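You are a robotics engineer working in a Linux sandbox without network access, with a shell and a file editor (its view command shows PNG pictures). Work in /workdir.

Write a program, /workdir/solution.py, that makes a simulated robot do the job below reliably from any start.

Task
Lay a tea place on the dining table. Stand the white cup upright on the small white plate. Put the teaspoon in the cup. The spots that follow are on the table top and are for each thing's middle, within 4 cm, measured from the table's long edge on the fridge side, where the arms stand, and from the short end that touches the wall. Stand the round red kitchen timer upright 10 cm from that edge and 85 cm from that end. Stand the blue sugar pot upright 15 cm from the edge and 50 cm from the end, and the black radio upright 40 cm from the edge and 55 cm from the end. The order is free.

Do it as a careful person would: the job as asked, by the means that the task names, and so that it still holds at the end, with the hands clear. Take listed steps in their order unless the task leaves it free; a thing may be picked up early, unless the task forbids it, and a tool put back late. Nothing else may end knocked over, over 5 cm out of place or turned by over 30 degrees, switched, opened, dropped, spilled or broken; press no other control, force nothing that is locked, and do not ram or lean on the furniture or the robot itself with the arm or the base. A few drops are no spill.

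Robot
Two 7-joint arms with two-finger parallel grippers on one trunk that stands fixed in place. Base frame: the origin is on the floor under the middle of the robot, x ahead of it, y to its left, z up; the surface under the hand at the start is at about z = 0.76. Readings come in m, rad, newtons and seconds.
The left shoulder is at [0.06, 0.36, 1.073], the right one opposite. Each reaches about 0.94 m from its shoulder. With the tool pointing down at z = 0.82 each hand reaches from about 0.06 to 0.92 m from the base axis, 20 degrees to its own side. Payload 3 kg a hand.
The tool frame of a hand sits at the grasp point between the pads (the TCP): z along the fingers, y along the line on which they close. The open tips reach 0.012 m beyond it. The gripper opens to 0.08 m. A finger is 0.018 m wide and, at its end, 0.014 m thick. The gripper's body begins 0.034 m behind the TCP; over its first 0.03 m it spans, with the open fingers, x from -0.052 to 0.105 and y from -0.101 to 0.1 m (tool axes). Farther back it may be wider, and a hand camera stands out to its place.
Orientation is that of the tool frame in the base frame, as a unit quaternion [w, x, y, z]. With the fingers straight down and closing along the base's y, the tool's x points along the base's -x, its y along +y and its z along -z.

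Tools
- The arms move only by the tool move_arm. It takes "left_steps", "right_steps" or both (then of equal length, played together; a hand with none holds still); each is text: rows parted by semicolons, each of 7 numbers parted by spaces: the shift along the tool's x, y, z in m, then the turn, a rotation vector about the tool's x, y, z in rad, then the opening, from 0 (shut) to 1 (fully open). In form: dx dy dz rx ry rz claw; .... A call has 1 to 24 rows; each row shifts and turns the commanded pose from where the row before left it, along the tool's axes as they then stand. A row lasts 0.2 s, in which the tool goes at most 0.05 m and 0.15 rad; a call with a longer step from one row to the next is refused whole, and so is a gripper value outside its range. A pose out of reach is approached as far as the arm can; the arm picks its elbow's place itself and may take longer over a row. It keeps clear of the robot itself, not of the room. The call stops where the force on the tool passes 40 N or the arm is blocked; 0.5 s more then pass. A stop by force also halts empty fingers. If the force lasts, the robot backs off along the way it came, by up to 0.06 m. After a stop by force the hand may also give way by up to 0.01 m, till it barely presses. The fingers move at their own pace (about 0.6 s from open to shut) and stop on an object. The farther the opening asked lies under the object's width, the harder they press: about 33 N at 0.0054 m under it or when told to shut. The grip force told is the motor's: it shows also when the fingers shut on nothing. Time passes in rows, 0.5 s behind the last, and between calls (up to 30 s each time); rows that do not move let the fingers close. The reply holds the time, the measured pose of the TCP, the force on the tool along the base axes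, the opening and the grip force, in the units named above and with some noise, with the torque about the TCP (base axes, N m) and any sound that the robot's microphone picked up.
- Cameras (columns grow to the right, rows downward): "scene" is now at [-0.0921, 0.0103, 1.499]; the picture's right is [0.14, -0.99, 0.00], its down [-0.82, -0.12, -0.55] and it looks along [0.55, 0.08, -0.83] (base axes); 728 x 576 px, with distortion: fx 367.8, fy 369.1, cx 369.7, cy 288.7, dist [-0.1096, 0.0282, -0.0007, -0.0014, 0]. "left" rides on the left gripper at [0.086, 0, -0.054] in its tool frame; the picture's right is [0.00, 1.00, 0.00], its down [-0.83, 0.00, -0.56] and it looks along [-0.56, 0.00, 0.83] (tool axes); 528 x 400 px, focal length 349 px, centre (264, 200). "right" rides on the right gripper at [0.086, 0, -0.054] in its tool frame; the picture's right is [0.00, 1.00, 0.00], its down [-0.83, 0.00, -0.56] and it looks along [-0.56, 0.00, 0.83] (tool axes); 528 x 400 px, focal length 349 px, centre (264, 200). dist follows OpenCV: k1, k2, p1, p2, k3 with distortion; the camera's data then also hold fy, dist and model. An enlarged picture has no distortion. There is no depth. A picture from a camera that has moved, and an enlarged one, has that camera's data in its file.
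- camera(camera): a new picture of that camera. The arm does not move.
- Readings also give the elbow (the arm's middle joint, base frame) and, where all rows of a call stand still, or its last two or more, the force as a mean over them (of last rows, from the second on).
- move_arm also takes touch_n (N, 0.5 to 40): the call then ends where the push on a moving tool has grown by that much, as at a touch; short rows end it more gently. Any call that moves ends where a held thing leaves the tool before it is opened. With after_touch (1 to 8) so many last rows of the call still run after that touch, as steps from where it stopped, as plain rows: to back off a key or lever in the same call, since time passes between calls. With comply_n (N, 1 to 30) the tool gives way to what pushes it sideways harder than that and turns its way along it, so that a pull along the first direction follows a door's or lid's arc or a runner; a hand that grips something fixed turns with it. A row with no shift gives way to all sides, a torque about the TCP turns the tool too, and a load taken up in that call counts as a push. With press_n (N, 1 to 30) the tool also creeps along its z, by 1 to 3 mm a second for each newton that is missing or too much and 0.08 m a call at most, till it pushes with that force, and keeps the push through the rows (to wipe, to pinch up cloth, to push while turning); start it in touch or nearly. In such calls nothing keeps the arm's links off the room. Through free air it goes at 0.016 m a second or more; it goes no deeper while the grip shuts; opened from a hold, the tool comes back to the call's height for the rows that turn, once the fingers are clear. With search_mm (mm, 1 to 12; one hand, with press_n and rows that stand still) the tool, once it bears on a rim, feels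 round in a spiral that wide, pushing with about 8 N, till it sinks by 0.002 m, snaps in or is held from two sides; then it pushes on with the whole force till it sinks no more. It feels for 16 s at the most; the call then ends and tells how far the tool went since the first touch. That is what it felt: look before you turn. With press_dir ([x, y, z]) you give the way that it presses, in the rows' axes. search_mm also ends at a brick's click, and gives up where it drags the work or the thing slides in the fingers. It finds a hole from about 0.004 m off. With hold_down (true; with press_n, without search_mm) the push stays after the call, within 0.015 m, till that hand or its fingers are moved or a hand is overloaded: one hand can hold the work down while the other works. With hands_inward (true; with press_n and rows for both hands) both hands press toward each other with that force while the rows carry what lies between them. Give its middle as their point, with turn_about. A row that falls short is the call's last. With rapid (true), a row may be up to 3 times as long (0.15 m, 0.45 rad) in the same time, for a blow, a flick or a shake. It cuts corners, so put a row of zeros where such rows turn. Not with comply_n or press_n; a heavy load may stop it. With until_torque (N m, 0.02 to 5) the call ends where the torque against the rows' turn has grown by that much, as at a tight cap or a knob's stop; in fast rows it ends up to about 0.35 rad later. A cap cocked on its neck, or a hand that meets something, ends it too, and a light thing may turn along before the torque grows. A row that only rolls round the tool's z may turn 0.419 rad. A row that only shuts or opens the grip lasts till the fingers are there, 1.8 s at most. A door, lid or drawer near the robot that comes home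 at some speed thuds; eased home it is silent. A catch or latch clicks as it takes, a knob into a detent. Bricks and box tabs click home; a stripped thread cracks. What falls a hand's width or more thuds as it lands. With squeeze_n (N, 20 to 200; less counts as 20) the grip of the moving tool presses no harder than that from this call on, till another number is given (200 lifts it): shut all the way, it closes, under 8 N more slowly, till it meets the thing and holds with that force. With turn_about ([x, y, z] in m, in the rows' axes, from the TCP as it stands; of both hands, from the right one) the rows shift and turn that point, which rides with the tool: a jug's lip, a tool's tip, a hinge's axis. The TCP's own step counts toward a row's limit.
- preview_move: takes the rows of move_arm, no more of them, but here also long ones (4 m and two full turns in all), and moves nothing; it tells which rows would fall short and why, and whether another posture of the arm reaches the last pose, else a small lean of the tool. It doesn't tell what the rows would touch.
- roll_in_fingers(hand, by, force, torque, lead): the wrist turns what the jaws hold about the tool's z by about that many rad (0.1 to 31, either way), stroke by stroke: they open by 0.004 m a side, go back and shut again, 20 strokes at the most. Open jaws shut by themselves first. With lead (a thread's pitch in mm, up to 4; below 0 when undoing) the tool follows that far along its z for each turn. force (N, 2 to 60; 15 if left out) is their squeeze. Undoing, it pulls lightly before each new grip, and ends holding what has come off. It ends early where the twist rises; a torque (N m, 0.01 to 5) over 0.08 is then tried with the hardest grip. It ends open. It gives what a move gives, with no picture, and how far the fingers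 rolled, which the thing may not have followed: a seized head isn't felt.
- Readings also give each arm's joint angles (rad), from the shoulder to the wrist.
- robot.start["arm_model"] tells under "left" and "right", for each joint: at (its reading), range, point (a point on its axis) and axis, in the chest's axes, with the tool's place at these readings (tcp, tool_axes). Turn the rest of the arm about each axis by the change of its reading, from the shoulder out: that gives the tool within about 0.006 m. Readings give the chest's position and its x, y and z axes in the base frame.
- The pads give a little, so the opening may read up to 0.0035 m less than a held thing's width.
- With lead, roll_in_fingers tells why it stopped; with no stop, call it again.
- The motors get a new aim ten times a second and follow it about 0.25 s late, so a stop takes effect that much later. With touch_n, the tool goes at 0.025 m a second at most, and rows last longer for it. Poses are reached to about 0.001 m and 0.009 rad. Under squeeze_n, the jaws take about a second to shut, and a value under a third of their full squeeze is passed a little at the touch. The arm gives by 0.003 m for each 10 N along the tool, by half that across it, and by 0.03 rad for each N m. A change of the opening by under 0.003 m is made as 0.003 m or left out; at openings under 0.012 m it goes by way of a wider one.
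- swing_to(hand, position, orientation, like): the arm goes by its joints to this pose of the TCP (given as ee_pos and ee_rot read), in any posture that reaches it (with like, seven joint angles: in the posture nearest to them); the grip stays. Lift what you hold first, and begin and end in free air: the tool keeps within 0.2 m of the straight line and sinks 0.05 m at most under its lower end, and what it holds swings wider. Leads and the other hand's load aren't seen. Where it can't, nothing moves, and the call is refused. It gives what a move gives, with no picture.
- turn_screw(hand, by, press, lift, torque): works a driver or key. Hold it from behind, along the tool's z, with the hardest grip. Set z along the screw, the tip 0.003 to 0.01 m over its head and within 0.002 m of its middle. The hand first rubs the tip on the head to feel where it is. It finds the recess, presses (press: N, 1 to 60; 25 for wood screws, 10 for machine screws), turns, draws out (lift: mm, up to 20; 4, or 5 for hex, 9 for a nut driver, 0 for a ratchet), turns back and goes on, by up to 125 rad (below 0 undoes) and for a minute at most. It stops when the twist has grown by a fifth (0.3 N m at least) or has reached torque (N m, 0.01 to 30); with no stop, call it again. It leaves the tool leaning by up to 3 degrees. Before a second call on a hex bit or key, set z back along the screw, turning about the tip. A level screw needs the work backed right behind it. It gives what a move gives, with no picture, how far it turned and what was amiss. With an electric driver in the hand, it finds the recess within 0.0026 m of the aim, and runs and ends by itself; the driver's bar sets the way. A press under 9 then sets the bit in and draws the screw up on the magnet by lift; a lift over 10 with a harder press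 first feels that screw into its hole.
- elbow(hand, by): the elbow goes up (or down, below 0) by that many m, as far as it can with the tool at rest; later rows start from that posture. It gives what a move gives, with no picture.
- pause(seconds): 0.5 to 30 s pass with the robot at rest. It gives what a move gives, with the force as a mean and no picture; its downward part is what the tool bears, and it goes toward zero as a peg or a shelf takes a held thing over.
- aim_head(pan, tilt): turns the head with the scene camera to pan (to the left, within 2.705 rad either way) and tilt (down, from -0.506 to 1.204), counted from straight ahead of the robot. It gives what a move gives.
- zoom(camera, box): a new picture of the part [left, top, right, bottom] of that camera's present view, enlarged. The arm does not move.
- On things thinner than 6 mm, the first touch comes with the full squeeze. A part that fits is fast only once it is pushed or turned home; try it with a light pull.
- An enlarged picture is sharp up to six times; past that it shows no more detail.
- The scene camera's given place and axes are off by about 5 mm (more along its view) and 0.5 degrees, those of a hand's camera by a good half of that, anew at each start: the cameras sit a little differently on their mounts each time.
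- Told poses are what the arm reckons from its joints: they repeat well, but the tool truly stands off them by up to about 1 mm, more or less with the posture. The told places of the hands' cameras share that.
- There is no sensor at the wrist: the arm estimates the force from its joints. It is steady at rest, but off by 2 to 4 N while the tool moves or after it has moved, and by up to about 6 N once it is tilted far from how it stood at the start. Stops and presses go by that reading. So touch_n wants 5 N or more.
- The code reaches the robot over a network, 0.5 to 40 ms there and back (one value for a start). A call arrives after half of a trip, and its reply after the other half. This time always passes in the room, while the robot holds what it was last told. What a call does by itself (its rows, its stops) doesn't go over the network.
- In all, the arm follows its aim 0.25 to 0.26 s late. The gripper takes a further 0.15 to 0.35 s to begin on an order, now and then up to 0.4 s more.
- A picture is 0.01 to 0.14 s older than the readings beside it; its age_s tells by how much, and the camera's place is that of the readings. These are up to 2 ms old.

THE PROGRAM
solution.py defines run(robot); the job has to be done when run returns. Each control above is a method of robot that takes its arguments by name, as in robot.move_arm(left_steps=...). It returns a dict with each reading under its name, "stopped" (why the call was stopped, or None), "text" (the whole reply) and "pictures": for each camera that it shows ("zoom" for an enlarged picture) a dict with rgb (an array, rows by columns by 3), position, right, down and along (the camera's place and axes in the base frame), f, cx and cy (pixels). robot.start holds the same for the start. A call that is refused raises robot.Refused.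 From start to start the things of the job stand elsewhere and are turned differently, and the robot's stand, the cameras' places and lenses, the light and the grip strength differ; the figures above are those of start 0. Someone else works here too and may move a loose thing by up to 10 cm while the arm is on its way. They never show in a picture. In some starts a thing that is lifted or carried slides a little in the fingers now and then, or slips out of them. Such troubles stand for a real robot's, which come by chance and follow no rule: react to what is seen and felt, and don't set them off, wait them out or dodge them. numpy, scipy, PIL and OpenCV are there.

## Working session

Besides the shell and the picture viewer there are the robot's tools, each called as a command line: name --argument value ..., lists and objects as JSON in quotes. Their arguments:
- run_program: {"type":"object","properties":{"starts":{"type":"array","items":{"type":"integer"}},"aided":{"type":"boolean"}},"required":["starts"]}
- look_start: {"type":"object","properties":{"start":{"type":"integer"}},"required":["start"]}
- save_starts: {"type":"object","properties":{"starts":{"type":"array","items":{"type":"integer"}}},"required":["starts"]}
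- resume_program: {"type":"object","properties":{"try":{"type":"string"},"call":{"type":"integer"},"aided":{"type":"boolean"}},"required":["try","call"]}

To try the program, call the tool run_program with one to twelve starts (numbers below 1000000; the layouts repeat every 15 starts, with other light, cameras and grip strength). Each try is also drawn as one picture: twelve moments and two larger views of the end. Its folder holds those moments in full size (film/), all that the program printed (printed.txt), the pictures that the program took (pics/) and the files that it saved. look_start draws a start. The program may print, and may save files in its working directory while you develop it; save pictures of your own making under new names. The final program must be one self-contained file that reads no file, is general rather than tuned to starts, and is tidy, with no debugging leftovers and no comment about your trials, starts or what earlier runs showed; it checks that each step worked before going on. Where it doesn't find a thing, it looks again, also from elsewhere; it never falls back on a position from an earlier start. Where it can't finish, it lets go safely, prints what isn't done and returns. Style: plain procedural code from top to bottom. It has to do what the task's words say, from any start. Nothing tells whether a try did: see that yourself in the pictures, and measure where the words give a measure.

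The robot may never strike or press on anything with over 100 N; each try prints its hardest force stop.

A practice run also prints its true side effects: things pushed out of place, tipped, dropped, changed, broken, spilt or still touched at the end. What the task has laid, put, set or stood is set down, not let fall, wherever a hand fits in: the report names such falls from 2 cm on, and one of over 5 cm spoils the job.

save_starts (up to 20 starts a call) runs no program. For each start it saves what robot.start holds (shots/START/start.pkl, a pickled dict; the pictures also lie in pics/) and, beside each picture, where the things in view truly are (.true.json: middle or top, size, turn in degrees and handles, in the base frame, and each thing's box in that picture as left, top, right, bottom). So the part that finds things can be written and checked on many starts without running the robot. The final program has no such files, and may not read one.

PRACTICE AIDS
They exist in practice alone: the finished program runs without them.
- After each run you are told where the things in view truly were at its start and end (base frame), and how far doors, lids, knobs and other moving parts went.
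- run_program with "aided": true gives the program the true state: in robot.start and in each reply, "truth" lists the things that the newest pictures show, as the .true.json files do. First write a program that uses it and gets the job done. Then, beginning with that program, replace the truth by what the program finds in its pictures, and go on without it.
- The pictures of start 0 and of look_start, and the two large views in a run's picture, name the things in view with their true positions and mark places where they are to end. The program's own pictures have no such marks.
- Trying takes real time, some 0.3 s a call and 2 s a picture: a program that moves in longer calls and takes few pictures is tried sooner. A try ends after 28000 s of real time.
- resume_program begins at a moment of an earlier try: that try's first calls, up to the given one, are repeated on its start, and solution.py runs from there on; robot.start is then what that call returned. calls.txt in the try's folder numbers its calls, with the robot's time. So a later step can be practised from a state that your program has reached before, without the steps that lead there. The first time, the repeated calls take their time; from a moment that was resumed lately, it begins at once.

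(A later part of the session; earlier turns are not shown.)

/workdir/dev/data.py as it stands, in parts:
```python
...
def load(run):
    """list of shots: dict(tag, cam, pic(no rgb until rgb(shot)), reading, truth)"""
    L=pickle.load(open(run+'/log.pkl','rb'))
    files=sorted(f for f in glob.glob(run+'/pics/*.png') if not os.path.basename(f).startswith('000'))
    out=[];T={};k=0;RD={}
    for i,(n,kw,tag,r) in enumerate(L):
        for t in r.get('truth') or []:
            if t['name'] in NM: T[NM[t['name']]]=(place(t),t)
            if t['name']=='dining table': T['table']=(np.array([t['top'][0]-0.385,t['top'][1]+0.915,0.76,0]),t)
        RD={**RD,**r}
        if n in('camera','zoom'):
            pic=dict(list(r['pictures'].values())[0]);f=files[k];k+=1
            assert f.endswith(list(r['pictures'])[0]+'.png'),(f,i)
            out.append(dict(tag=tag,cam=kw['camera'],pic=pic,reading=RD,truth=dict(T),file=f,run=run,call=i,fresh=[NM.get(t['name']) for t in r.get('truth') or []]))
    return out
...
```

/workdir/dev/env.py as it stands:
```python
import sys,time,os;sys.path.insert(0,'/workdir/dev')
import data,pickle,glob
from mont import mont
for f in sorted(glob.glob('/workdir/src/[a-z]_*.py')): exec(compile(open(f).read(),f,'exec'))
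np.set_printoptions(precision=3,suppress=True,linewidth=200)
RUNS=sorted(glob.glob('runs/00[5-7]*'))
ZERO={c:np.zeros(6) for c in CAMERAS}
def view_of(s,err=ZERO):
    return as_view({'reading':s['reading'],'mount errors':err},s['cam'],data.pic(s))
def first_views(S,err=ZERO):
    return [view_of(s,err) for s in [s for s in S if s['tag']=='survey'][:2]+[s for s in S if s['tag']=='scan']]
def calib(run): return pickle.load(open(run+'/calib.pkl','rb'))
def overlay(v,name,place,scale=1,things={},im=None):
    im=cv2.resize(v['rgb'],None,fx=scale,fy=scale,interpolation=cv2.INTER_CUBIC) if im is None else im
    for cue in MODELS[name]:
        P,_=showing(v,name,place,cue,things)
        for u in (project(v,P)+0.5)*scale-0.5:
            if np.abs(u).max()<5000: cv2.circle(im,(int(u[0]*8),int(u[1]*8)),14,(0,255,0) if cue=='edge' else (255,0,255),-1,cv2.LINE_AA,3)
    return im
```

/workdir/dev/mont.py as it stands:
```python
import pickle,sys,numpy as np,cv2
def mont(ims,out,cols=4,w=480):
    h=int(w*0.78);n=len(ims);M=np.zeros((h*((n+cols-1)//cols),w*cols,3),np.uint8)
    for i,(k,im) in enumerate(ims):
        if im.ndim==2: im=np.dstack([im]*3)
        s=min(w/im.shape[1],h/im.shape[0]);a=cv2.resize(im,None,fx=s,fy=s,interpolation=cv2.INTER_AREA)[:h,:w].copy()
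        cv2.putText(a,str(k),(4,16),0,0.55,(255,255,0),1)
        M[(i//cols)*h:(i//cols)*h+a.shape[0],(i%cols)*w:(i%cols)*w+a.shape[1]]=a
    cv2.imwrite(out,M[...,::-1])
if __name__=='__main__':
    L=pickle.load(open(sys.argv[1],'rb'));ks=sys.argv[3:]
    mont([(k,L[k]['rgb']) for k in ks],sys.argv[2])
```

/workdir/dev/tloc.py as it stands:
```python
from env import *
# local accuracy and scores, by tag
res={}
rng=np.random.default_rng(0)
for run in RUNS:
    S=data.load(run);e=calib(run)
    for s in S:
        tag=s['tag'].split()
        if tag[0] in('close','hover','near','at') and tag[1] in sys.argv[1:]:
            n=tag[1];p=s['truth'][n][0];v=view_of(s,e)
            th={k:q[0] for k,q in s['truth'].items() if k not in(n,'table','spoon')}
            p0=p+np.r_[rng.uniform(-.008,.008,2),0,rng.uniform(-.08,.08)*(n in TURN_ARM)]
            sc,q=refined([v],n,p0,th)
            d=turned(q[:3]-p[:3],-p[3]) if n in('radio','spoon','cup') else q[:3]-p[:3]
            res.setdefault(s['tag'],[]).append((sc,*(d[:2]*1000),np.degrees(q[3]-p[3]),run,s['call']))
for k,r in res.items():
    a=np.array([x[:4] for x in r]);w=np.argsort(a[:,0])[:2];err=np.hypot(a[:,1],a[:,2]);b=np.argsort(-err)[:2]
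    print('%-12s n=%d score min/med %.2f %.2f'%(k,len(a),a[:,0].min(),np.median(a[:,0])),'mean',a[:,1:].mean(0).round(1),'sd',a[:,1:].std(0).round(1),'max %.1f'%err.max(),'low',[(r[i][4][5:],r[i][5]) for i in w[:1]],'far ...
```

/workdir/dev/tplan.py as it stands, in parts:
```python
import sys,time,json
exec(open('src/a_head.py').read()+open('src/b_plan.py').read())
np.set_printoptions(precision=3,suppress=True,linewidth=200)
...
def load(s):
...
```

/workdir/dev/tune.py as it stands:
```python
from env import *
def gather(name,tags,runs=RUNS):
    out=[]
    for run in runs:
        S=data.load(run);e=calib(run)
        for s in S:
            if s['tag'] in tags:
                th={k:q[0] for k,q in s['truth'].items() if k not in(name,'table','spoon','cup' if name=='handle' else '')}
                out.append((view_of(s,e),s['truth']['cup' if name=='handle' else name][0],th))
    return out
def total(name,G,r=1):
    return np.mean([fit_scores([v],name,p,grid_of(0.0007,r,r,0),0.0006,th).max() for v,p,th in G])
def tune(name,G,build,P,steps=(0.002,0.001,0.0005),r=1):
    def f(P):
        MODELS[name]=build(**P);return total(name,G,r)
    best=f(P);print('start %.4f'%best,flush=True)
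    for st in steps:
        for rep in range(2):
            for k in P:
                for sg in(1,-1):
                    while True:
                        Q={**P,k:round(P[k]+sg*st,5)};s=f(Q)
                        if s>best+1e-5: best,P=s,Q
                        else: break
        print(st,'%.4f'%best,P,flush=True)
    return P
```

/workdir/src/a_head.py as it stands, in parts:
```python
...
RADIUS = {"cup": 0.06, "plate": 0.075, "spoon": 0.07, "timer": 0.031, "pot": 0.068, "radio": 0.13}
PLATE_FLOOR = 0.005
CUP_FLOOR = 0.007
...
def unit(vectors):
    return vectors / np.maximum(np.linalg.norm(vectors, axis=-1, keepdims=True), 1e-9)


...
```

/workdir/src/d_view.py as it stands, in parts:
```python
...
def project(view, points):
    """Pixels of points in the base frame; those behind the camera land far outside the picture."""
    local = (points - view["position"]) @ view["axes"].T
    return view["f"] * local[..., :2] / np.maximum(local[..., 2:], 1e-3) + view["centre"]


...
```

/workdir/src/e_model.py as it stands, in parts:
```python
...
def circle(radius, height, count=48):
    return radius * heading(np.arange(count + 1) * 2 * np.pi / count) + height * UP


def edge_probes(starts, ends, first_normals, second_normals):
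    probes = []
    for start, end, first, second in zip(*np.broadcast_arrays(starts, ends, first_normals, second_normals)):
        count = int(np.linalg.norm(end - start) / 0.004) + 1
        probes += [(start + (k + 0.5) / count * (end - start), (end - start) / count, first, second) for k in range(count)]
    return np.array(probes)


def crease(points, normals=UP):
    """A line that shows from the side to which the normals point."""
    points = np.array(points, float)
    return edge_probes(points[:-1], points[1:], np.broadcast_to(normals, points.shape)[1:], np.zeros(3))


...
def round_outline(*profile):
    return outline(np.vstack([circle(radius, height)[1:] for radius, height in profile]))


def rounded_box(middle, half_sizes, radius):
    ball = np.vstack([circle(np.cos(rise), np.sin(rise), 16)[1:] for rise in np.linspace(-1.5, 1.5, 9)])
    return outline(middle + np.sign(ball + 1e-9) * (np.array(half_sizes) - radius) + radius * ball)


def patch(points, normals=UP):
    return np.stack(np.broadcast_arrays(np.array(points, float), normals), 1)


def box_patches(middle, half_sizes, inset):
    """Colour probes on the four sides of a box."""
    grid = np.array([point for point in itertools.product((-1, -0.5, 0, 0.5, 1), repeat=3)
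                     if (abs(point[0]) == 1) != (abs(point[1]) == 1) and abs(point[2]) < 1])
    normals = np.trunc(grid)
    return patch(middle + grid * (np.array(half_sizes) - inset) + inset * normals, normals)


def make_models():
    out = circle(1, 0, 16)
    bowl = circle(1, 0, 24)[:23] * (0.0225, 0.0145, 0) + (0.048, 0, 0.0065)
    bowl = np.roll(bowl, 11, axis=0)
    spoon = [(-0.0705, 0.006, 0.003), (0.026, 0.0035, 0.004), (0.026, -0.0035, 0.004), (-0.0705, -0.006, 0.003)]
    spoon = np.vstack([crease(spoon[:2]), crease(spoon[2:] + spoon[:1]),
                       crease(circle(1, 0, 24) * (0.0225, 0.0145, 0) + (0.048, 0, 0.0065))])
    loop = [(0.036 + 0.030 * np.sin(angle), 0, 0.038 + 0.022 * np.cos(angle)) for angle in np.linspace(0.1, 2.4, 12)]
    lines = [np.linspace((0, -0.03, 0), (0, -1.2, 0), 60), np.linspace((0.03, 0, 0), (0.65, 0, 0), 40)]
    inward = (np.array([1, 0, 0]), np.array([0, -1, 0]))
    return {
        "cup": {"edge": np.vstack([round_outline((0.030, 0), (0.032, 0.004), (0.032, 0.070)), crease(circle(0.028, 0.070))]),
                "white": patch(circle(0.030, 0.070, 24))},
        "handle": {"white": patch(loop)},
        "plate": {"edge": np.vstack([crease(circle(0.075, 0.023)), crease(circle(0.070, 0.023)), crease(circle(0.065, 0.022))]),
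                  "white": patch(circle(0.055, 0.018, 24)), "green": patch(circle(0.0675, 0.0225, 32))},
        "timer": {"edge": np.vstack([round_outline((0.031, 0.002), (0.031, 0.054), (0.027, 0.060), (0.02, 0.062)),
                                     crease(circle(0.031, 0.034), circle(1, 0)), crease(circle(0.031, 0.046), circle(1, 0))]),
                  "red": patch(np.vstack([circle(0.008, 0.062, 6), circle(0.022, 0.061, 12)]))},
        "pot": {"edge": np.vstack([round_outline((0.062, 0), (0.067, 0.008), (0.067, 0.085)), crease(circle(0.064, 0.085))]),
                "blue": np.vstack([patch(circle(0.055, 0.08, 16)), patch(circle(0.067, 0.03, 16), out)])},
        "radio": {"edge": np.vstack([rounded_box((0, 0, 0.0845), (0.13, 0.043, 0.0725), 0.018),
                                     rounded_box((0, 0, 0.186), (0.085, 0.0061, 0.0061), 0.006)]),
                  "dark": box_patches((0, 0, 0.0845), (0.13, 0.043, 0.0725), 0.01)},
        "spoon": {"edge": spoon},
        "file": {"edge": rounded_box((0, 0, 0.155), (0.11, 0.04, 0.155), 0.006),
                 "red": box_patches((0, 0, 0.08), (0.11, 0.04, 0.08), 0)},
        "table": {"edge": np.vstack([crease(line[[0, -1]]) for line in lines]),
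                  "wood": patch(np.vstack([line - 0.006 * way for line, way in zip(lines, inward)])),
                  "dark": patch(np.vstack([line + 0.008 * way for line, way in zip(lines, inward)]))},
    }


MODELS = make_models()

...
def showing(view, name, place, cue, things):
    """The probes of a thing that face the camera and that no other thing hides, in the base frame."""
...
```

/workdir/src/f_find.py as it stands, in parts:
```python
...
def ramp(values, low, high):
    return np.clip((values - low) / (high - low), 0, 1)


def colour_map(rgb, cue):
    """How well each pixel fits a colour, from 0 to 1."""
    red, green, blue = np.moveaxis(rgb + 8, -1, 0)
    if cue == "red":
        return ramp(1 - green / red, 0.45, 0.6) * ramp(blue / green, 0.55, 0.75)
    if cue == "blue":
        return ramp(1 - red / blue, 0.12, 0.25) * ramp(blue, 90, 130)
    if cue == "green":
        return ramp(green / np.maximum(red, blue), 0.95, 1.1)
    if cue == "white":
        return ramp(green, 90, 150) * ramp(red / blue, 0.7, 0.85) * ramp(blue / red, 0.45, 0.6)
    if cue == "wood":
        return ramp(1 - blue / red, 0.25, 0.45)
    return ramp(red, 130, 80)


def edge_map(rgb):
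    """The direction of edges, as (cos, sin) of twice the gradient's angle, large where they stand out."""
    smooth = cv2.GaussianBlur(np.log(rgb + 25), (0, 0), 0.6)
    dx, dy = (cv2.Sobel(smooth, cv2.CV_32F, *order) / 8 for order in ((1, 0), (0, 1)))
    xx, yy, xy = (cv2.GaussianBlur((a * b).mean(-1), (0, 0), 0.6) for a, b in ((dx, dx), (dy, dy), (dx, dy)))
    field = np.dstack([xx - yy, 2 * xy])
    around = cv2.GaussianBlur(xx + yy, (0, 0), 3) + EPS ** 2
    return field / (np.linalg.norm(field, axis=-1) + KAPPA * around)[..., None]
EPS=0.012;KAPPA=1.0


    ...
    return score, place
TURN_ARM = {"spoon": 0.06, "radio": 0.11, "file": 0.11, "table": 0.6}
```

View /workdir/pics/a.png

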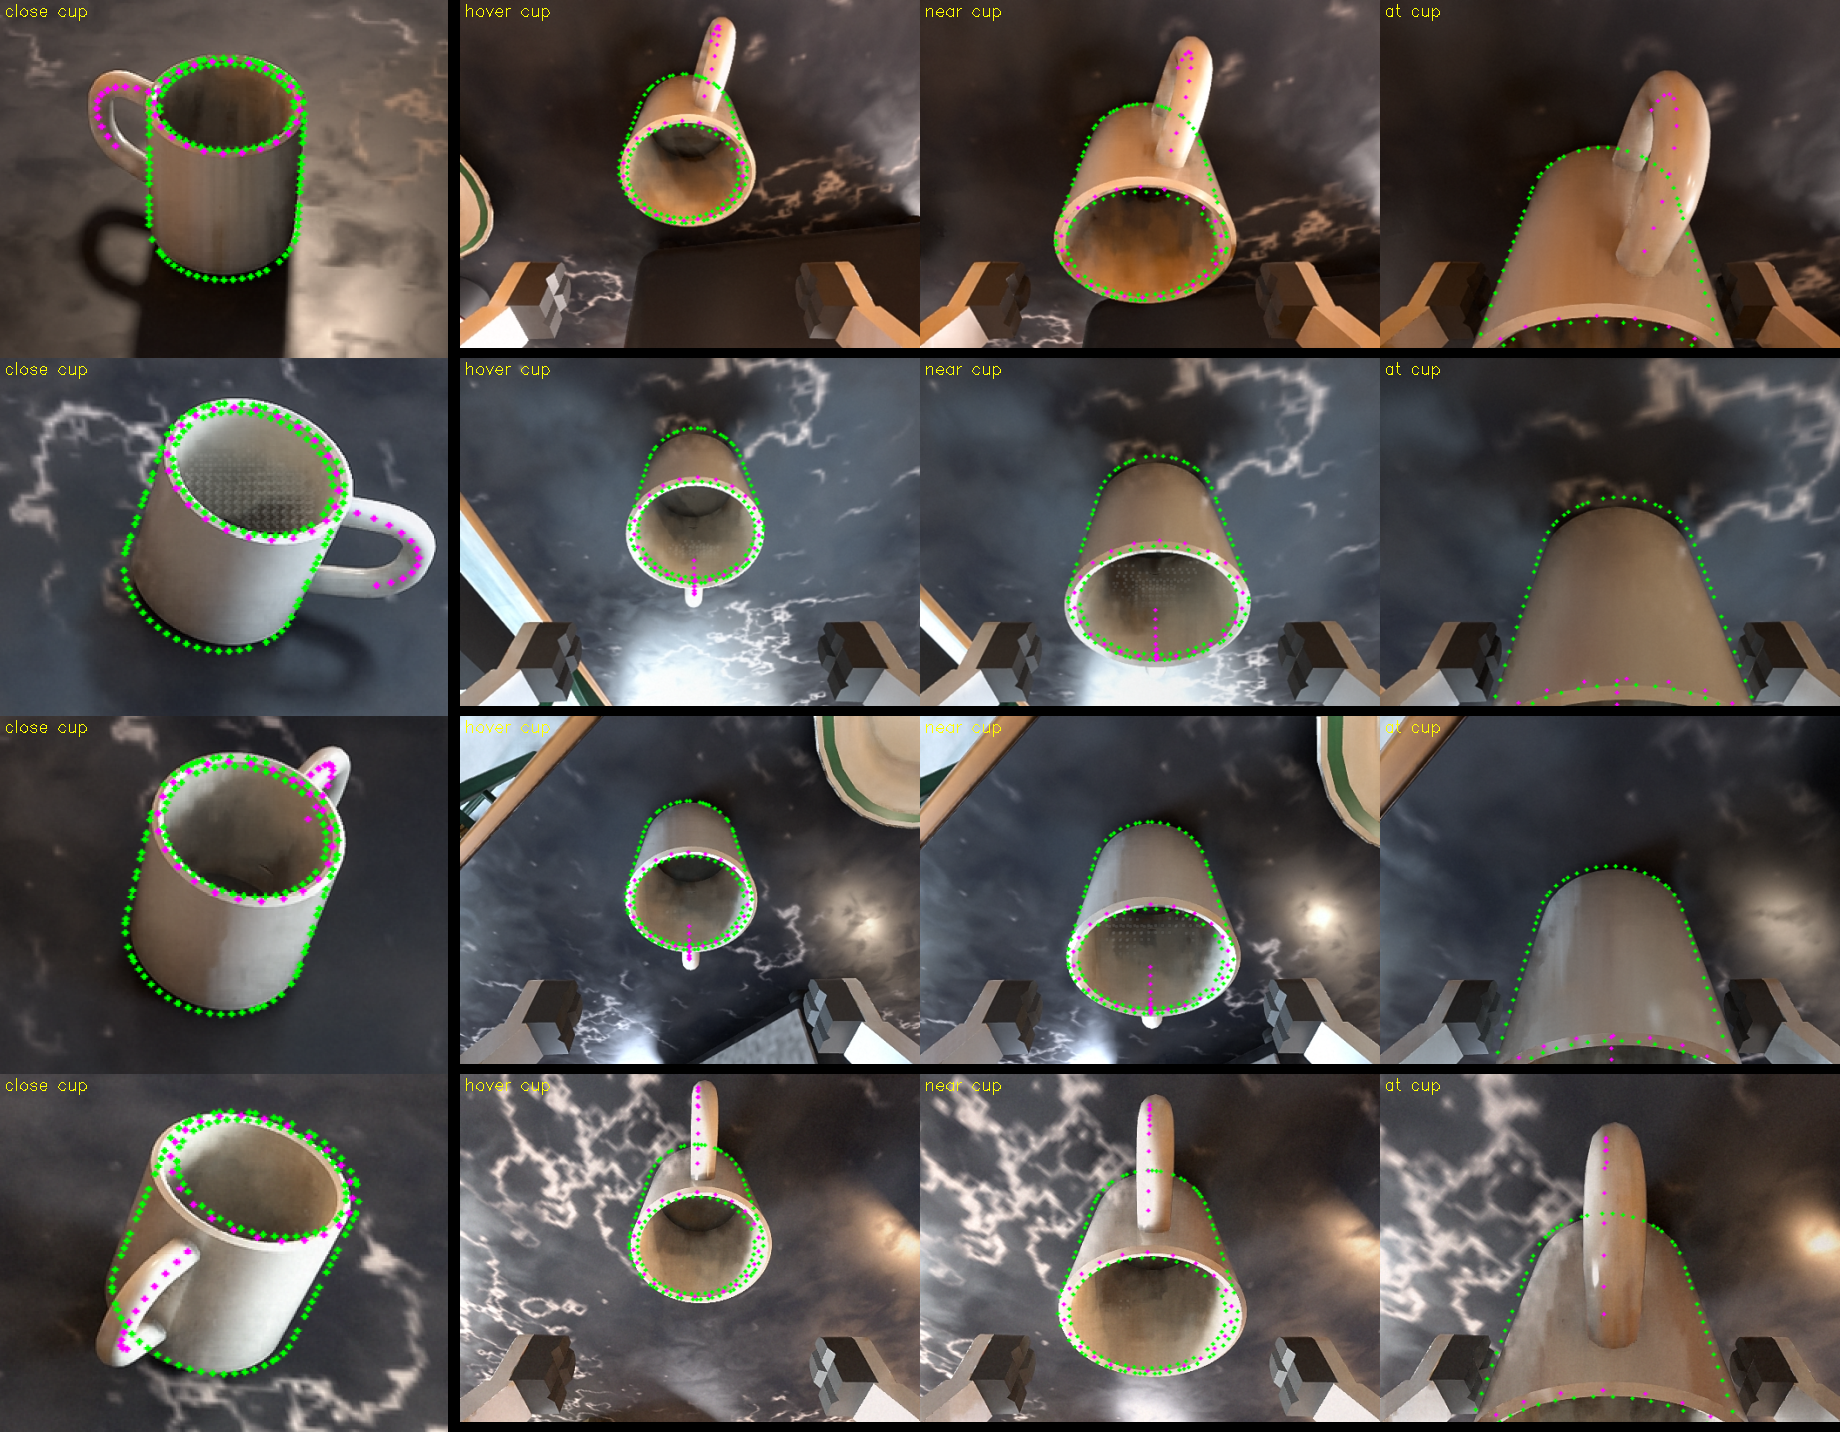

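```bash
cd /workdir && python - <<'E'
s=open('src/e_model.py').read()
s=s.replace('''def patch(points''','''def tube(profile, radius):
    """The outline of a rod that is bent through these points (x, z)."""
    points, probes = np.insert(np.array(profile, float), 1, 0, axis=1), []
    for start, end in zip(points[:-1], points[1:]):
        normals = circle(1, 0, 12)[:, :2] @ [unit(np.cross(end - start, (0, 1, 0))), (0, 1, 0)]
        out = radius * unit(normals[:-1] + normals[1:])
        probes.append(edge_probes(start + out, end + out, normals[:-1], normals[1:]))
    return np.vstack(probes)


def patch(points''')
open('src/e_model.py','w').write(s)
E
cat > /tmp/t1.py <<'E'
import sys;sys.path.insert(0,'/workdir/dev')
from tune import *
G=gather('radio',['close radio','hover radio','near radio'])
def build(L,W,z0,z1,R,bl,br,bz,lx,lz,mx,mz):
    half=[(bl,bz),(mx,mz),(lx,lz),(lx,z1)]
    parts=[rounded_box((0,0,(z0+z1)/2),(L,W,(z1-z0)/2),R),tube([(-x,z) for x,z in half[::-1]]+half,br)]
    return {'edge':np.vstack(parts)}
tune('radio',G,build,dict(L=.129,W=.043,z0=.01,z1=.156,R=.018,bl=.072,br=.0055,bz=.186,lx=.087,lz=.172,mx=.083,mz=.182),steps=(.001,.0005))
G=gather('pot',['close pot','hover pot','near pot'])
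def build(r0,z1,r1,r2,z2,r3):
    return {'edge':np.vstack([round_outline((r0,0),(r1,z1),(r2,z2)),crease(circle(r3,z2))])}
tune('pot',G,build,dict(r0=.062,z1=.008,r1=.067,r2=.067,z2=.085,r3=.064),steps=(.001,.0005))
E
cat > /tmp/t2.py <<'E'
import sys;sys.path.insert(0,'/workdir/dev')
from tune import *
G=gather('handle',['close cup','hover cup'])
def build(x0,a,z0,b,r):
    t=np.linspace(-0.1,np.pi+0.1,10)
    return {'edge':tube(np.c_[x0+a*np.sin(t),z0+b*np.cos(t)],r)}
tune('handle',G,build,dict(x0=.036,a=.031,z0=.040,b=.021,r=.0045),r=2)
G=gather('cup',['close cup','hover cup','near cup'])
def build(r0,z1,r1,r2,z2,r3):
    return {'edge':np.vstack([round_outline((r0,0),(r1,z1),(r2,z2)),crease(circle(r3,z2))])}
tune('cup',G,build,dict(r0=.030,z1=.004,r1=.032,r2=.032,z2=.070,r3=.028),steps=(.001,.0005),r=2)
G=gather('timer',['close timer','hover timer','near timer'])
def build(z0,r0,z1,r2,z2,r3,z3,c1,c2):
    return {'edge':np.vstack([round_outline((r0,z0),(r0,z1),(r2,z2),(r3,z3)),crease(circle(r0,c1),circle(1,0)),crease(circle(r0,c2),circle(1,0))])}
tune('timer',G,build,dict(z0=.002,r0=.031,z1=.054,r2=.027,z2=.06,r3=.02,z3=.062,c1=.034,c2=.046),steps=(.002,.001,.0005),r=2)
E
export OMP_NUM_THREADS=1; (time python /tmp/t1.py > /tmp/o1 2>&1 &  python /tmp/t2.py > /tmp/o2 2>&1; wait); cat /tmp/o1 /tmp/o2
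```

```text
start 0.3237
0.001 0.3403 {'L': 0.129, 'W': 0.043, 'z0': 0.011, 'z1': 0.155, 'R': 0.018, 'bl': 0.072, 'br': 0.0045, 'bz': 0.187, 'lx': 0.088, 'lz': 0.172, 'mx': 0.082, 'mz': 0.182}
0.0005 0.3503 {'L': 0.129, 'W': 0.043, 'z0': 0.0105, 'z1': 0.155, 'R': 0.018, 'bl': 0.072, 'br': 0.005, 'bz': 0.1865, 'lx': 0.0885, 'lz': 0.1725, 'mx': 0.0825, 'mz': 0.182}
start 0.3123
0.001 0.3712 {'r0': 0.065, 'z1': 0.01, 'r1': 0.066, 'r2': 0.068, 'z2': 0.085, 'r3': 0.063}
0.0005 0.4046 {'r0': 0.063, 'z1': 0.0075, 'r1': 0.066, 'r2': 0.068, 'z2': 0.0855, 'r3': 0.0625}
start 0.1528
0.002 0.1741 {'x0': 0.04, 'a': 0.027, 'z0': 0.038, 'b': 0.023, 'r': 0.0045}
0.001 0.2278 {'x0': 0.039, 'a': 0.027, 'z0': 0.039, 'b': 0.022, 'r': 0.0055}
0.0005 0.2290 {'x0': 0.0395, 'a': 0.027, 'z0': 0.0395, 'b': 0.022, 'r': 0.0055}
start 0.3196
0.001 0.4764 {'r0': 0.025, 'z1': 0.005, 'r1': 0.031, 'r2': 0.033, 'z2': 0.071, 'r3': 0.029}
0.0005 0.4854 {'r0': 0.0265, 'z1': 0.0045, 'r1': 0.031, 'r2': 0.033, 'z2': 0.0705, 'r3': 0.029}
start 0.3665
0.002 0.4841 {'z0': 0.004, 'r0': 0.031, 'z1': 0.052, 'r2': 0.027, 'z2': 0.06, 'r3': 0.02, 'z3': 0.062, 'c1': 0.036, 'c2': 0.052}
0.001 0.4880 {'z0': 0.005, 'r0': 0.031, 'z1': 0.052, 'r2': 0.027, 'z2': 0.06, 'r3': 0.021, 'z3': 0.062, 'c1': 0.037, 'c2': 0.052}
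0.0005 0.5079 {'z0': 0.0045, 'r0': 0.031, 'z1': 0.0525, 'r2': 0.027, 'z2': 0.0595, 'r3': 0.0205, 'z3': 0.0615, 'c1': 0.036, 'c2': 0.051}
real	0m23.139s
user	0m22.012s
sys	0m0.777s
```

```bash
cd /workdir && export OMP_NUM_THREADS=1 && python - <<'E'
import sys;sys.path.insert(0,'dev')
from env import *
# colour statistics at the colour probes and on the bare table
for n,cue,tags in [('cup','white',['close cup','hover cup']),('timer','red',['close timer','hover timer']),('pot','blue',['close pot','hover pot']),('plate','green',['close plate']),('plate','white',['close plate']),('file','red',['close file']),('radio','dark',['close radio'])]:
  for tag in tags:
    rows=[]
    for run in RUNS:
        S=data.load(run);e=calib(run)
        for s in [s for s in S if s['tag']==tag][:1]:
            v=view_of(s,e);P,_=showing(v,n,s['truth'][n][0],cue,{k:q[0] for k,q in s['truth'].items() if k not in(n,'table','spoon')})
            u=np.round(project(v,P)).astype(int);h,w=v['rgb'].shape[:2];u=u[(u>=0).all(1)&(u[:,0]<w)&(u[:,1]<h)]
            if len(u)<3: continue
            c=v['rgb'][u[:,1],u[:,0]].astype(float)
            rows.append([*np.median(c,0),colour_map(c,cue).mean()])
    rows=np.array(rows);o=np.argsort(rows[:,3])
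    print(n,cue,tag,*[str(rows[i,:3].astype(int))+'%.2f'%rows[i,3] for i in (*o[:4],o[len(o)//2],o[-1])])
E
```

```text
cup white close cup [82 77 68]0.41 [147 108  83]0.43 [198 163 141]0.75 [171 150 138]0.78 [211 191 171]0.94 [237 251 250]1.00
cup white hover cup [202 149 107]0.54 [186 159 136]0.68 [241 233 212]0.79 [240 220 205]0.96 [236 232 222]1.00 [222 219 213]1.00
timer red close timer [215  48  27]0.32 [204  47  27]0.34 [199  43  22]0.40 [197  42  23]0.40 [199  41  24]0.54 [183  44  36]0.89
timer red hover timer [206  86  68]0.46 [223  47  27]0.54 [212  83  82]0.59 [207  72  60]0.62 [215  60  47]0.70 [178  37  32]0.95
pot blue close pot [100 118 128]0.27 [ 82  89 101]0.46 [ 89 104 113]0.51 [103 130 142]0.51 [ 93 118 135]0.65 [ 78 108 142]0.80
pot blue hover pot [102 100 103]0.20 [77 77 90]0.34 [89 92 97]0.41 [152 198 214]0.49 [ 83 100 114]0.61 [107 150 170]0.76
plate green close plate [111 105  71]0.20 [ 86 103  72]0.70 [ 88 106  71]0.81 [104 139  91]0.85 [ 95 122  78]0.90 [ 93 126  80]1.00
plate white close plate [210 162 126]0.82 [232 226 205]0.99 [214 193 173]0.99 [241 249 237]1.00 [224 197 169]1.00 [245 227 209]1.00
file red close file [107  36  41]0.99 [174  57  63]1.00 [128  43  48]1.00 [164  56  62]1.00 [133  42  44]1.00 [104  32  34]1.00
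radio dark close radio [97 81 72]0.45 [103  87  75]0.48 [33 28 28]0.63 [36 33 31]0.78 [39 36 33]1.00 [22 19 19]1.00
```

```bash
cd /workdir && python - <<'E'
s=open('src/e_model.py').read()
a=s.index('def make_models');b=s.index('MODELS = make_models()')
s=s[:a]+'''def make_models():
    out = circle(1, 0, 16)
    shaft = [(0.026, 0.0035, 0.004), (-0.0705, 0.006, 0.003), (-0.0705, -0.006, 0.003), (0.026, -0.0035, 0.004)]
    bowl = circle(1, 0, 24) * (0.0225, 0.0145, 0) + (0.048, 0, 0.0065)
    loop = [(0.0395 + 0.027 * np.sin(angle), 0.0395 + 0.022 * np.cos(angle)) for angle in np.linspace(-0.1, 3.24, 10)]
    bar = [(0.072, 0.1865), (0.0825, 0.182), (0.0885, 0.1725), (0.0885, 0.155)]
    case = (0, 0, 0.083), (0.129, 0.043, 0.072)
    lines = [np.linspace((0, -0.03, 0), (0, -1.2, 0), 60), np.linspace((0.03, 0, 0), (0.65, 0, 0), 40)]
    inward = (np.array([1, 0, 0]), np.array([0, -1, 0]))
    models = {
        "cup": {"edge": [round_outline((0.0265, 0), (0.031, 0.0045), (0.033, 0.0705)), crease(circle(0.029, 0.0705))],
                "white": [patch(circle(0.031, 0.0705, 24))]},
        "handle": {"edge": [tube(loop, 0.0055)], "white": [patch(np.insert(loop, 1, 0, axis=1))]},
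        "plate": {"edge": [crease(circle(radius, 0.02)) for radius in (0.075, 0.0705, 0.066)],
                  "white": [patch(circle(0.055, 0.016, 24))], "green": [patch(circle(0.068, 0.02, 32))]},
        "timer": {"edge": [round_outline((0.031, 0.0045), (0.031, 0.0525), (0.027, 0.0595), (0.0205, 0.0615))]
                  + [crease(circle(0.031, height), circle(1, 0)) for height in (0.036, 0.051)],
                  "red": [patch(circle(0.008, 0.062, 6)), patch(circle(0.022, 0.061, 12))]},
        "pot": {"edge": [round_outline((0.063, 0), (0.066, 0.0075), (0.068, 0.0855)), crease(circle(0.0625, 0.0855))],
                "blue": [patch(circle(0.065, 0.0855, 24)), patch(circle(0.067, 0.05, 16), out)]},
        "radio": {"edge": [rounded_box(*case, 0.018), tube([(-x, z) for x, z in bar[::-1]] + bar, 0.005)],
                  "dark": [box_patches(*case, 0.01)]},
        "spoon": {"edge": [crease(shaft), crease(bowl)]},
        "file": {"edge": [rounded_box((0, 0, 0.155), (0.11, 0.04, 0.155), 0.006)],
                 "red": [box_patches((0, 0, 0.08), (0.11, 0.04, 0.08), 0)]},
        "table": {"edge": [crease(line[[0, -1]]) for line in lines],
                  "wood": [patch(line - 0.006 * way) for line, way in zip(lines, inward)],
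                  "dark": [patch(line + 0.008 * way) for line, way in zip(lines, inward)]},
    }
    return {name: {cue: np.vstack(parts) for cue, parts in model.items()} for name, model in models.items()}


'''+s[b:]
open('src/e_model.py','w').write(s)
s=open('src/f_find.py').read()
s=s.replace("ramp(blue / green, 0.55, 0.75)","ramp(blue / green, 0.45, 0.62)").replace("ramp(1 - green / red, 0.45, 0.6)","ramp(1 - green / red, 0.42, 0.56)")
s=s.replace("ramp(1 - red / blue, 0.12, 0.25) * ramp(blue, 90, 130)","ramp(1 - red / blue, 0.04, 0.18) * ramp(blue, 70, 120)")
s=s.replace("ramp(green, 90, 150) * ramp(red / blue","ramp(green, 70, 140) * ramp(red / blue")
s=s.replace("+ EPS ** 2","+ 0.012 ** 2").replace("KAPPA * around","around").replace("EPS=0.012;KAPPA=1.0\n","")
s=s.replace('\nTURN_ARM = {"spoon": 0.06, "radio": 0.11, "file": 0.11, "table": 0.6}\n','\n').replace('TURN_ARM = {"spoon": 0.06, "radio": 0.11, "file": 0.11, "table": 0.6}','')
open('src/f_find.py','w').write(s)
s=open('src/a_head.py').read()
s=s.replace('PLATE_FLOOR =','TURN_ARM = {"spoon": 0.06, "radio": 0.11, "file": 0.11, "table": 0.6}\nPLATE_FLOOR =')
open('src/a_head.py','w').write(s)
E
export OMP_NUM_THREADS=1; python dev/tloc.py cup timer pot > /tmp/o1 & python dev/tloc.py plate radio spoon file > /tmp/o2; wait; cat /tmp/o1 /tmp/o2
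python - <<'E'
import sys;sys.path.insert(0,'dev')
from env import *
ims=[]
for run in ['runs/007_start29','runs/006_start4']:
    S=data.load(run);e=calib(run)
    for v in first_views(S,e)[:5]:
        ims.append(('',overlay(v,'table',S[5]['truth']['table'][0])))
print(S[5]['truth']['table'])
mont([ims[i] for i in (0,2,4,5,7,9)],'pics/a.png',3,640)
E
```

```text
close cup    n=18 score min/med 0.40 0.56 mean [ 0.8 -0.3  0. ] sd [1.2 1.2 0. ] max 5.0 low [('007_start29', 25)] far [('006_start6', 21)]
close timer  n=18 score min/med 0.39 0.45 mean [-1.  -0.8  0. ] sd [0.6 0.8 0. ] max 2.4 low [('007_start26', 28)] far [('006_start4', 24)]
close pot    n=18 score min/med 0.22 0.36 mean [-0.6 -0.7  0. ] sd [0.4 0.9 0. ] max 3.0 low [('007_start24', 28)] far [('006_start4', 25)]
hover cup    n=20 score min/med 0.30 0.52 mean [ 0.1 -0.   0. ] sd [1.  1.3 0. ] max 2.8 low [('007_start29', 58)] far [('007_start24', 57)]
near cup     n=19 score min/med 0.21 0.50 mean [0.2 0.1 0. ] sd [1.2 1.  0. ] max 3.1 low [('007_start29', 60)] far [('006_start4', 32)]
at cup       n=19 score min/med 0.26 0.37 mean [0.2 0.2 0. ] sd [1.2 1.1 0. ] max 3.1 low [('007_start26', 38)] far [('007_start24', 61)]
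hover timer  n=19 score min/med 0.34 0.42 mean [ 0.3 -0.   0. ] sd [0.8 0.9 0. ] max 1.8 low [('007_start29', 34)] far [('007_start28', 35)]
near timer   n=19 score min/med 0.31 0.41 mean [ 0.1 -0.1  0. ] sd [1. 1. 0.] max 2.6 low [('005_start17', 54)] far [('006_start7', 54)]
at timer     n=18 score min/med 0.23 0.30 mean [0.1 0.1 0. ] sd [0.8 0.8 0. ] max 2.5 low [('007_start28', 39)] far [('006_start7', 56)]
hover pot    n=17 score min/med 0.15 0.31 mean [0.  0.4 0. ] sd [1.  0.9 0. ] max 2.4 low [('007_start29', 130)] far [('005_start17', 75)]
near pot     n=17 score min/med 0.18 0.32 mean [-0.1  0.2  0. ] sd [1.  0.9 0. ] max 2.4 low [('007_start29', 132)] far [('006_start5', 107)]
at pot       n=16 score min/med 0.12 0.33 mean [-0.3  0.4  0. ] sd [1.  0.9 0. ] max 2.4 low [('006_start8', 101)] far [('006_start5', 109)]
close plate  n=18 score min/med 0.30 0.50 mean [ 0.1 -0.2  0. ] sd [0.5 0.8 0. ] max 2.0 low [('007_start24', 25)] far [('005_start15', 22)]
close spoon  n=18 score min/med 0.44 0.51 mean [-0.9  0.2  0.1] sd [1.  1.  0.3] max 3.5 low [('007_start23', 27)] far [('007_start23', 27)]
close radio  n=18 score min/med 0.23 0.38 mean [ 0.2 -0.5  0.2] sd [1.3 2.  0.6] max 6.9 low [('005_start1', 26)] far [('005_start1', 26)]
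close file   n=18 score min/med 0.44 0.49 mean [1.  0.2 0.3] sd [0.8 1.3 0.2] max 3.0 low [('005_start17', 27)] far [('007_start28', 31)]
hover spoon  n=21 score min/med 0.48 0.52 mean [-0.3  0.  -0. ] sd [1.6 0.6 0.4] max 3.0 low [('007_start21', 104)] far [('006_start6', 143)]
near spoon   n=21 score min/med 0.32 0.44 mean [ 1.1 -0.9 -0. ] sd [3.2 2.8 0.4] max 15.6 low [('006_start6', 145)] far [('005_start15', 95)]
at spoon     n=19 score min/med 0.12 0.40 mean [ 2.1 -0.4 -1.2] sd [9.5 0.9 4.9] max 41.2 low [('006_start6', 147)] far [('006_start6', 147)]
hover radio  n=26 score min/med 0.21 0.40 mean [-1.7  0.7  0.1] sd [4.5 2.4 0.5] max 15.0 low [('006_start5', 127)] far [('006_start5', 127)]
near radio   n=26 score min/med 0.21 0.30 mean [ 0.6  0.4 -0.3] sd [8.6 1.3 1.1] max 32.2 low [('005_start15', 149)] far [('006_start7', 123)]
at radio     n=18 score min/med 0.19 0.26 mean [ 3.7 -0.2  0.4] sd [13.   1.2  0.6] max 29.7 low [('006_start4', 124)] far [('007_start27', 134)]Traceback (most recent call last):
  File "<stdin>", line 7, in <module>
KeyError: 'table'
```

View /workdir/pics/a.png

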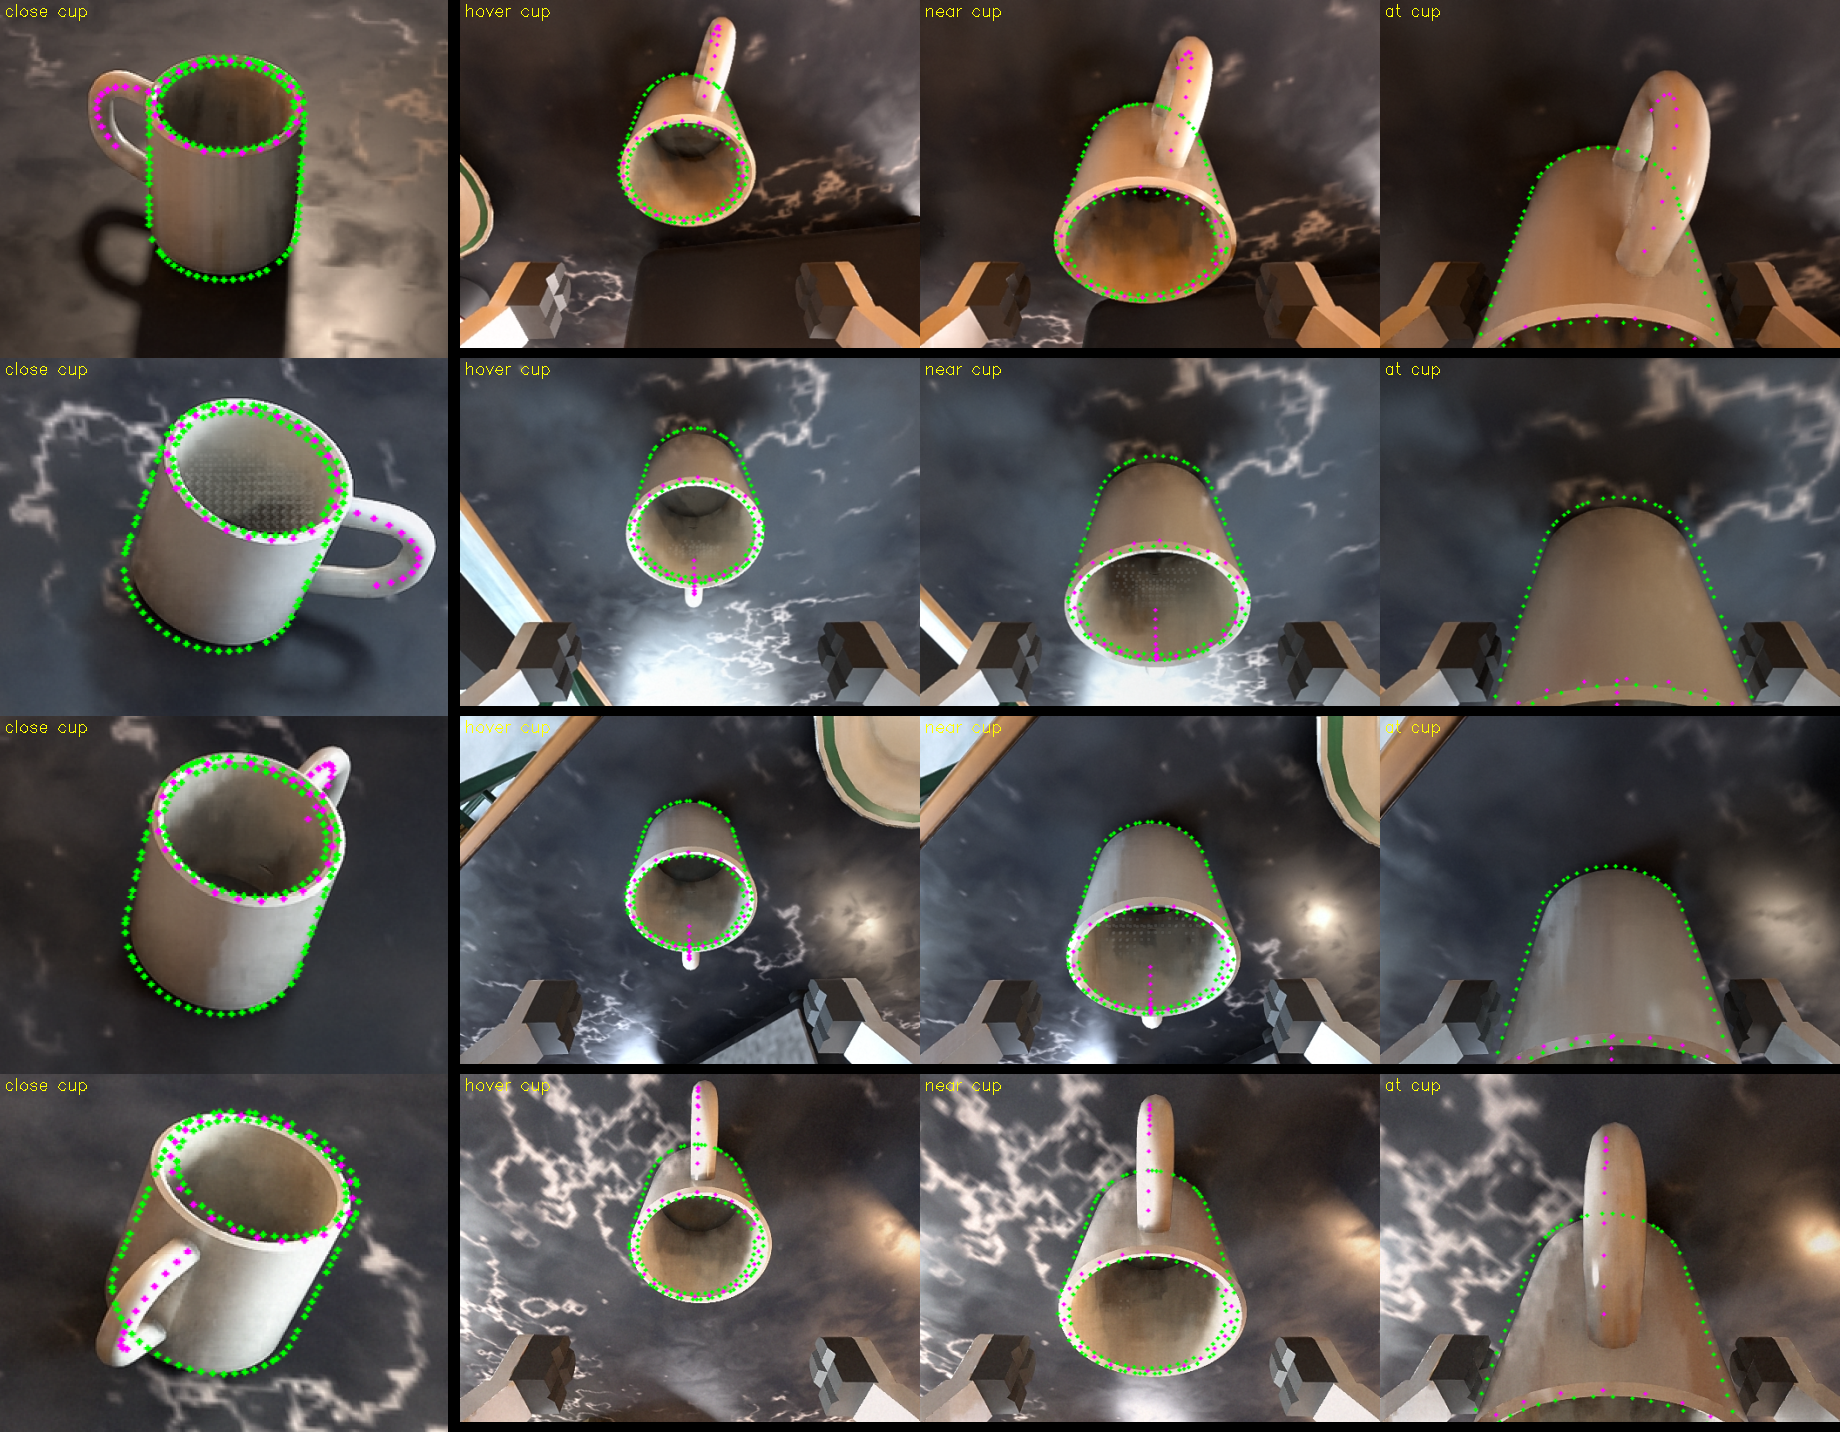

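```bash
cd /workdir && export OMP_NUM_THREADS=1; python - <<'E'
s=open('dev/data.py').read()
s=s.replace("        RD={**RD,**r}","        if 'file' in T and 'table' not in T: T['table']=(np.array([T['file'][0][0]-0.17,T['file'][0][1]+0.19,0.76,0]),None)\n        RD={**RD,**r}")
open('dev/data.py','w').write(s)
E
python - <<'E'
import sys;sys.path.insert(0,'dev')
from env import *
ims=[]
for run in ['runs/007_start29','runs/006_start4']:
    S=data.load(run);e=calib(run)
    for v in first_views(S,e)[:5]:
        ims.append(('',overlay(v,'table',S[5]['truth']['table'][0])))
print(S[5]['truth']['table'])
mont([ims[i] for i in (0,2,4,5,7,9)],'pics/a.png',3,640)
E
grep -h -A12 '"dining table"' shots/[0-2]/pics/000_scene.true.json | tr -d ' \n' | cut -c1-900; echo; grep -h -o '"name": "[a-z ]*"' shots/*/pics/*.true.json | sort | uniq -c
```

```text
(array([0.28, 0.66, 0.76, 0.  ]), {'name': 'dining table', 'top': [0.665, -0.255, 0.76], 'size': [1.79, 0.705], 'yaw': 90.0})
{"time_s":0.0,"things":[{"name":"teacup","centre":[0.45,-0.373,0.795],"size":[0.103,0.064,0.07],"yaw":161.0,"tilt":0,"foot_top_z":[0.76,0.83],"handles":[[0.409,-0.358,0.8]],"box":[543,261,581,304]},{"name":"dessertplate","centre":[0.638,-0.139,0.772],"size":[0.15,0.15,0.024],"yaw":91.0,"tilt":0,"foot_top_z":[0.76,0.784],"box":[435,203,491,243]},{"name":"teaspoon","centre":[0.56,0.189,0.764],"size":[0.141,0.029,0.007],"yaw":90.0,"tilt":0,"foot_top_z":[0.76,0.767],"box":[316,226,366,239]},{"name":"kitchentimer","centre":[0.661,0.421,0.777],"size":[0.062,0.062,0.034],"yaw":178.0,"tilt":0,"foot_top_z":[0.76,0.794],"box":[256,190,279,207]},{"name":"diningtable","top":[0.715,-0.205,0.76],"size":[1.79,0.705],"yaw":90.0},{"name":"sugarpot","centre":[0.43,0.25,0.803],"size":[0.136,0.132,0.085],"yaw":-170.0,"tilt":0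,"foot_top_z":[0.76,0.845],"box":[272,226,332,291]},{"name":"radio","centre":[0.84,

     45 "name": "dessert plate"
     45 "name": "dial"
     42 "name": "dining table"
     45 "name": "kitchen timer"
     33 "name": "radio tuning knob"
     21 "name": "radio volume knob"
     45 "name": "radio"
     45 "name": "recipe file"
     45 "name": "sugar pot"
     45 "name": "tea cup"
     45 "name": "teaspoon"
```

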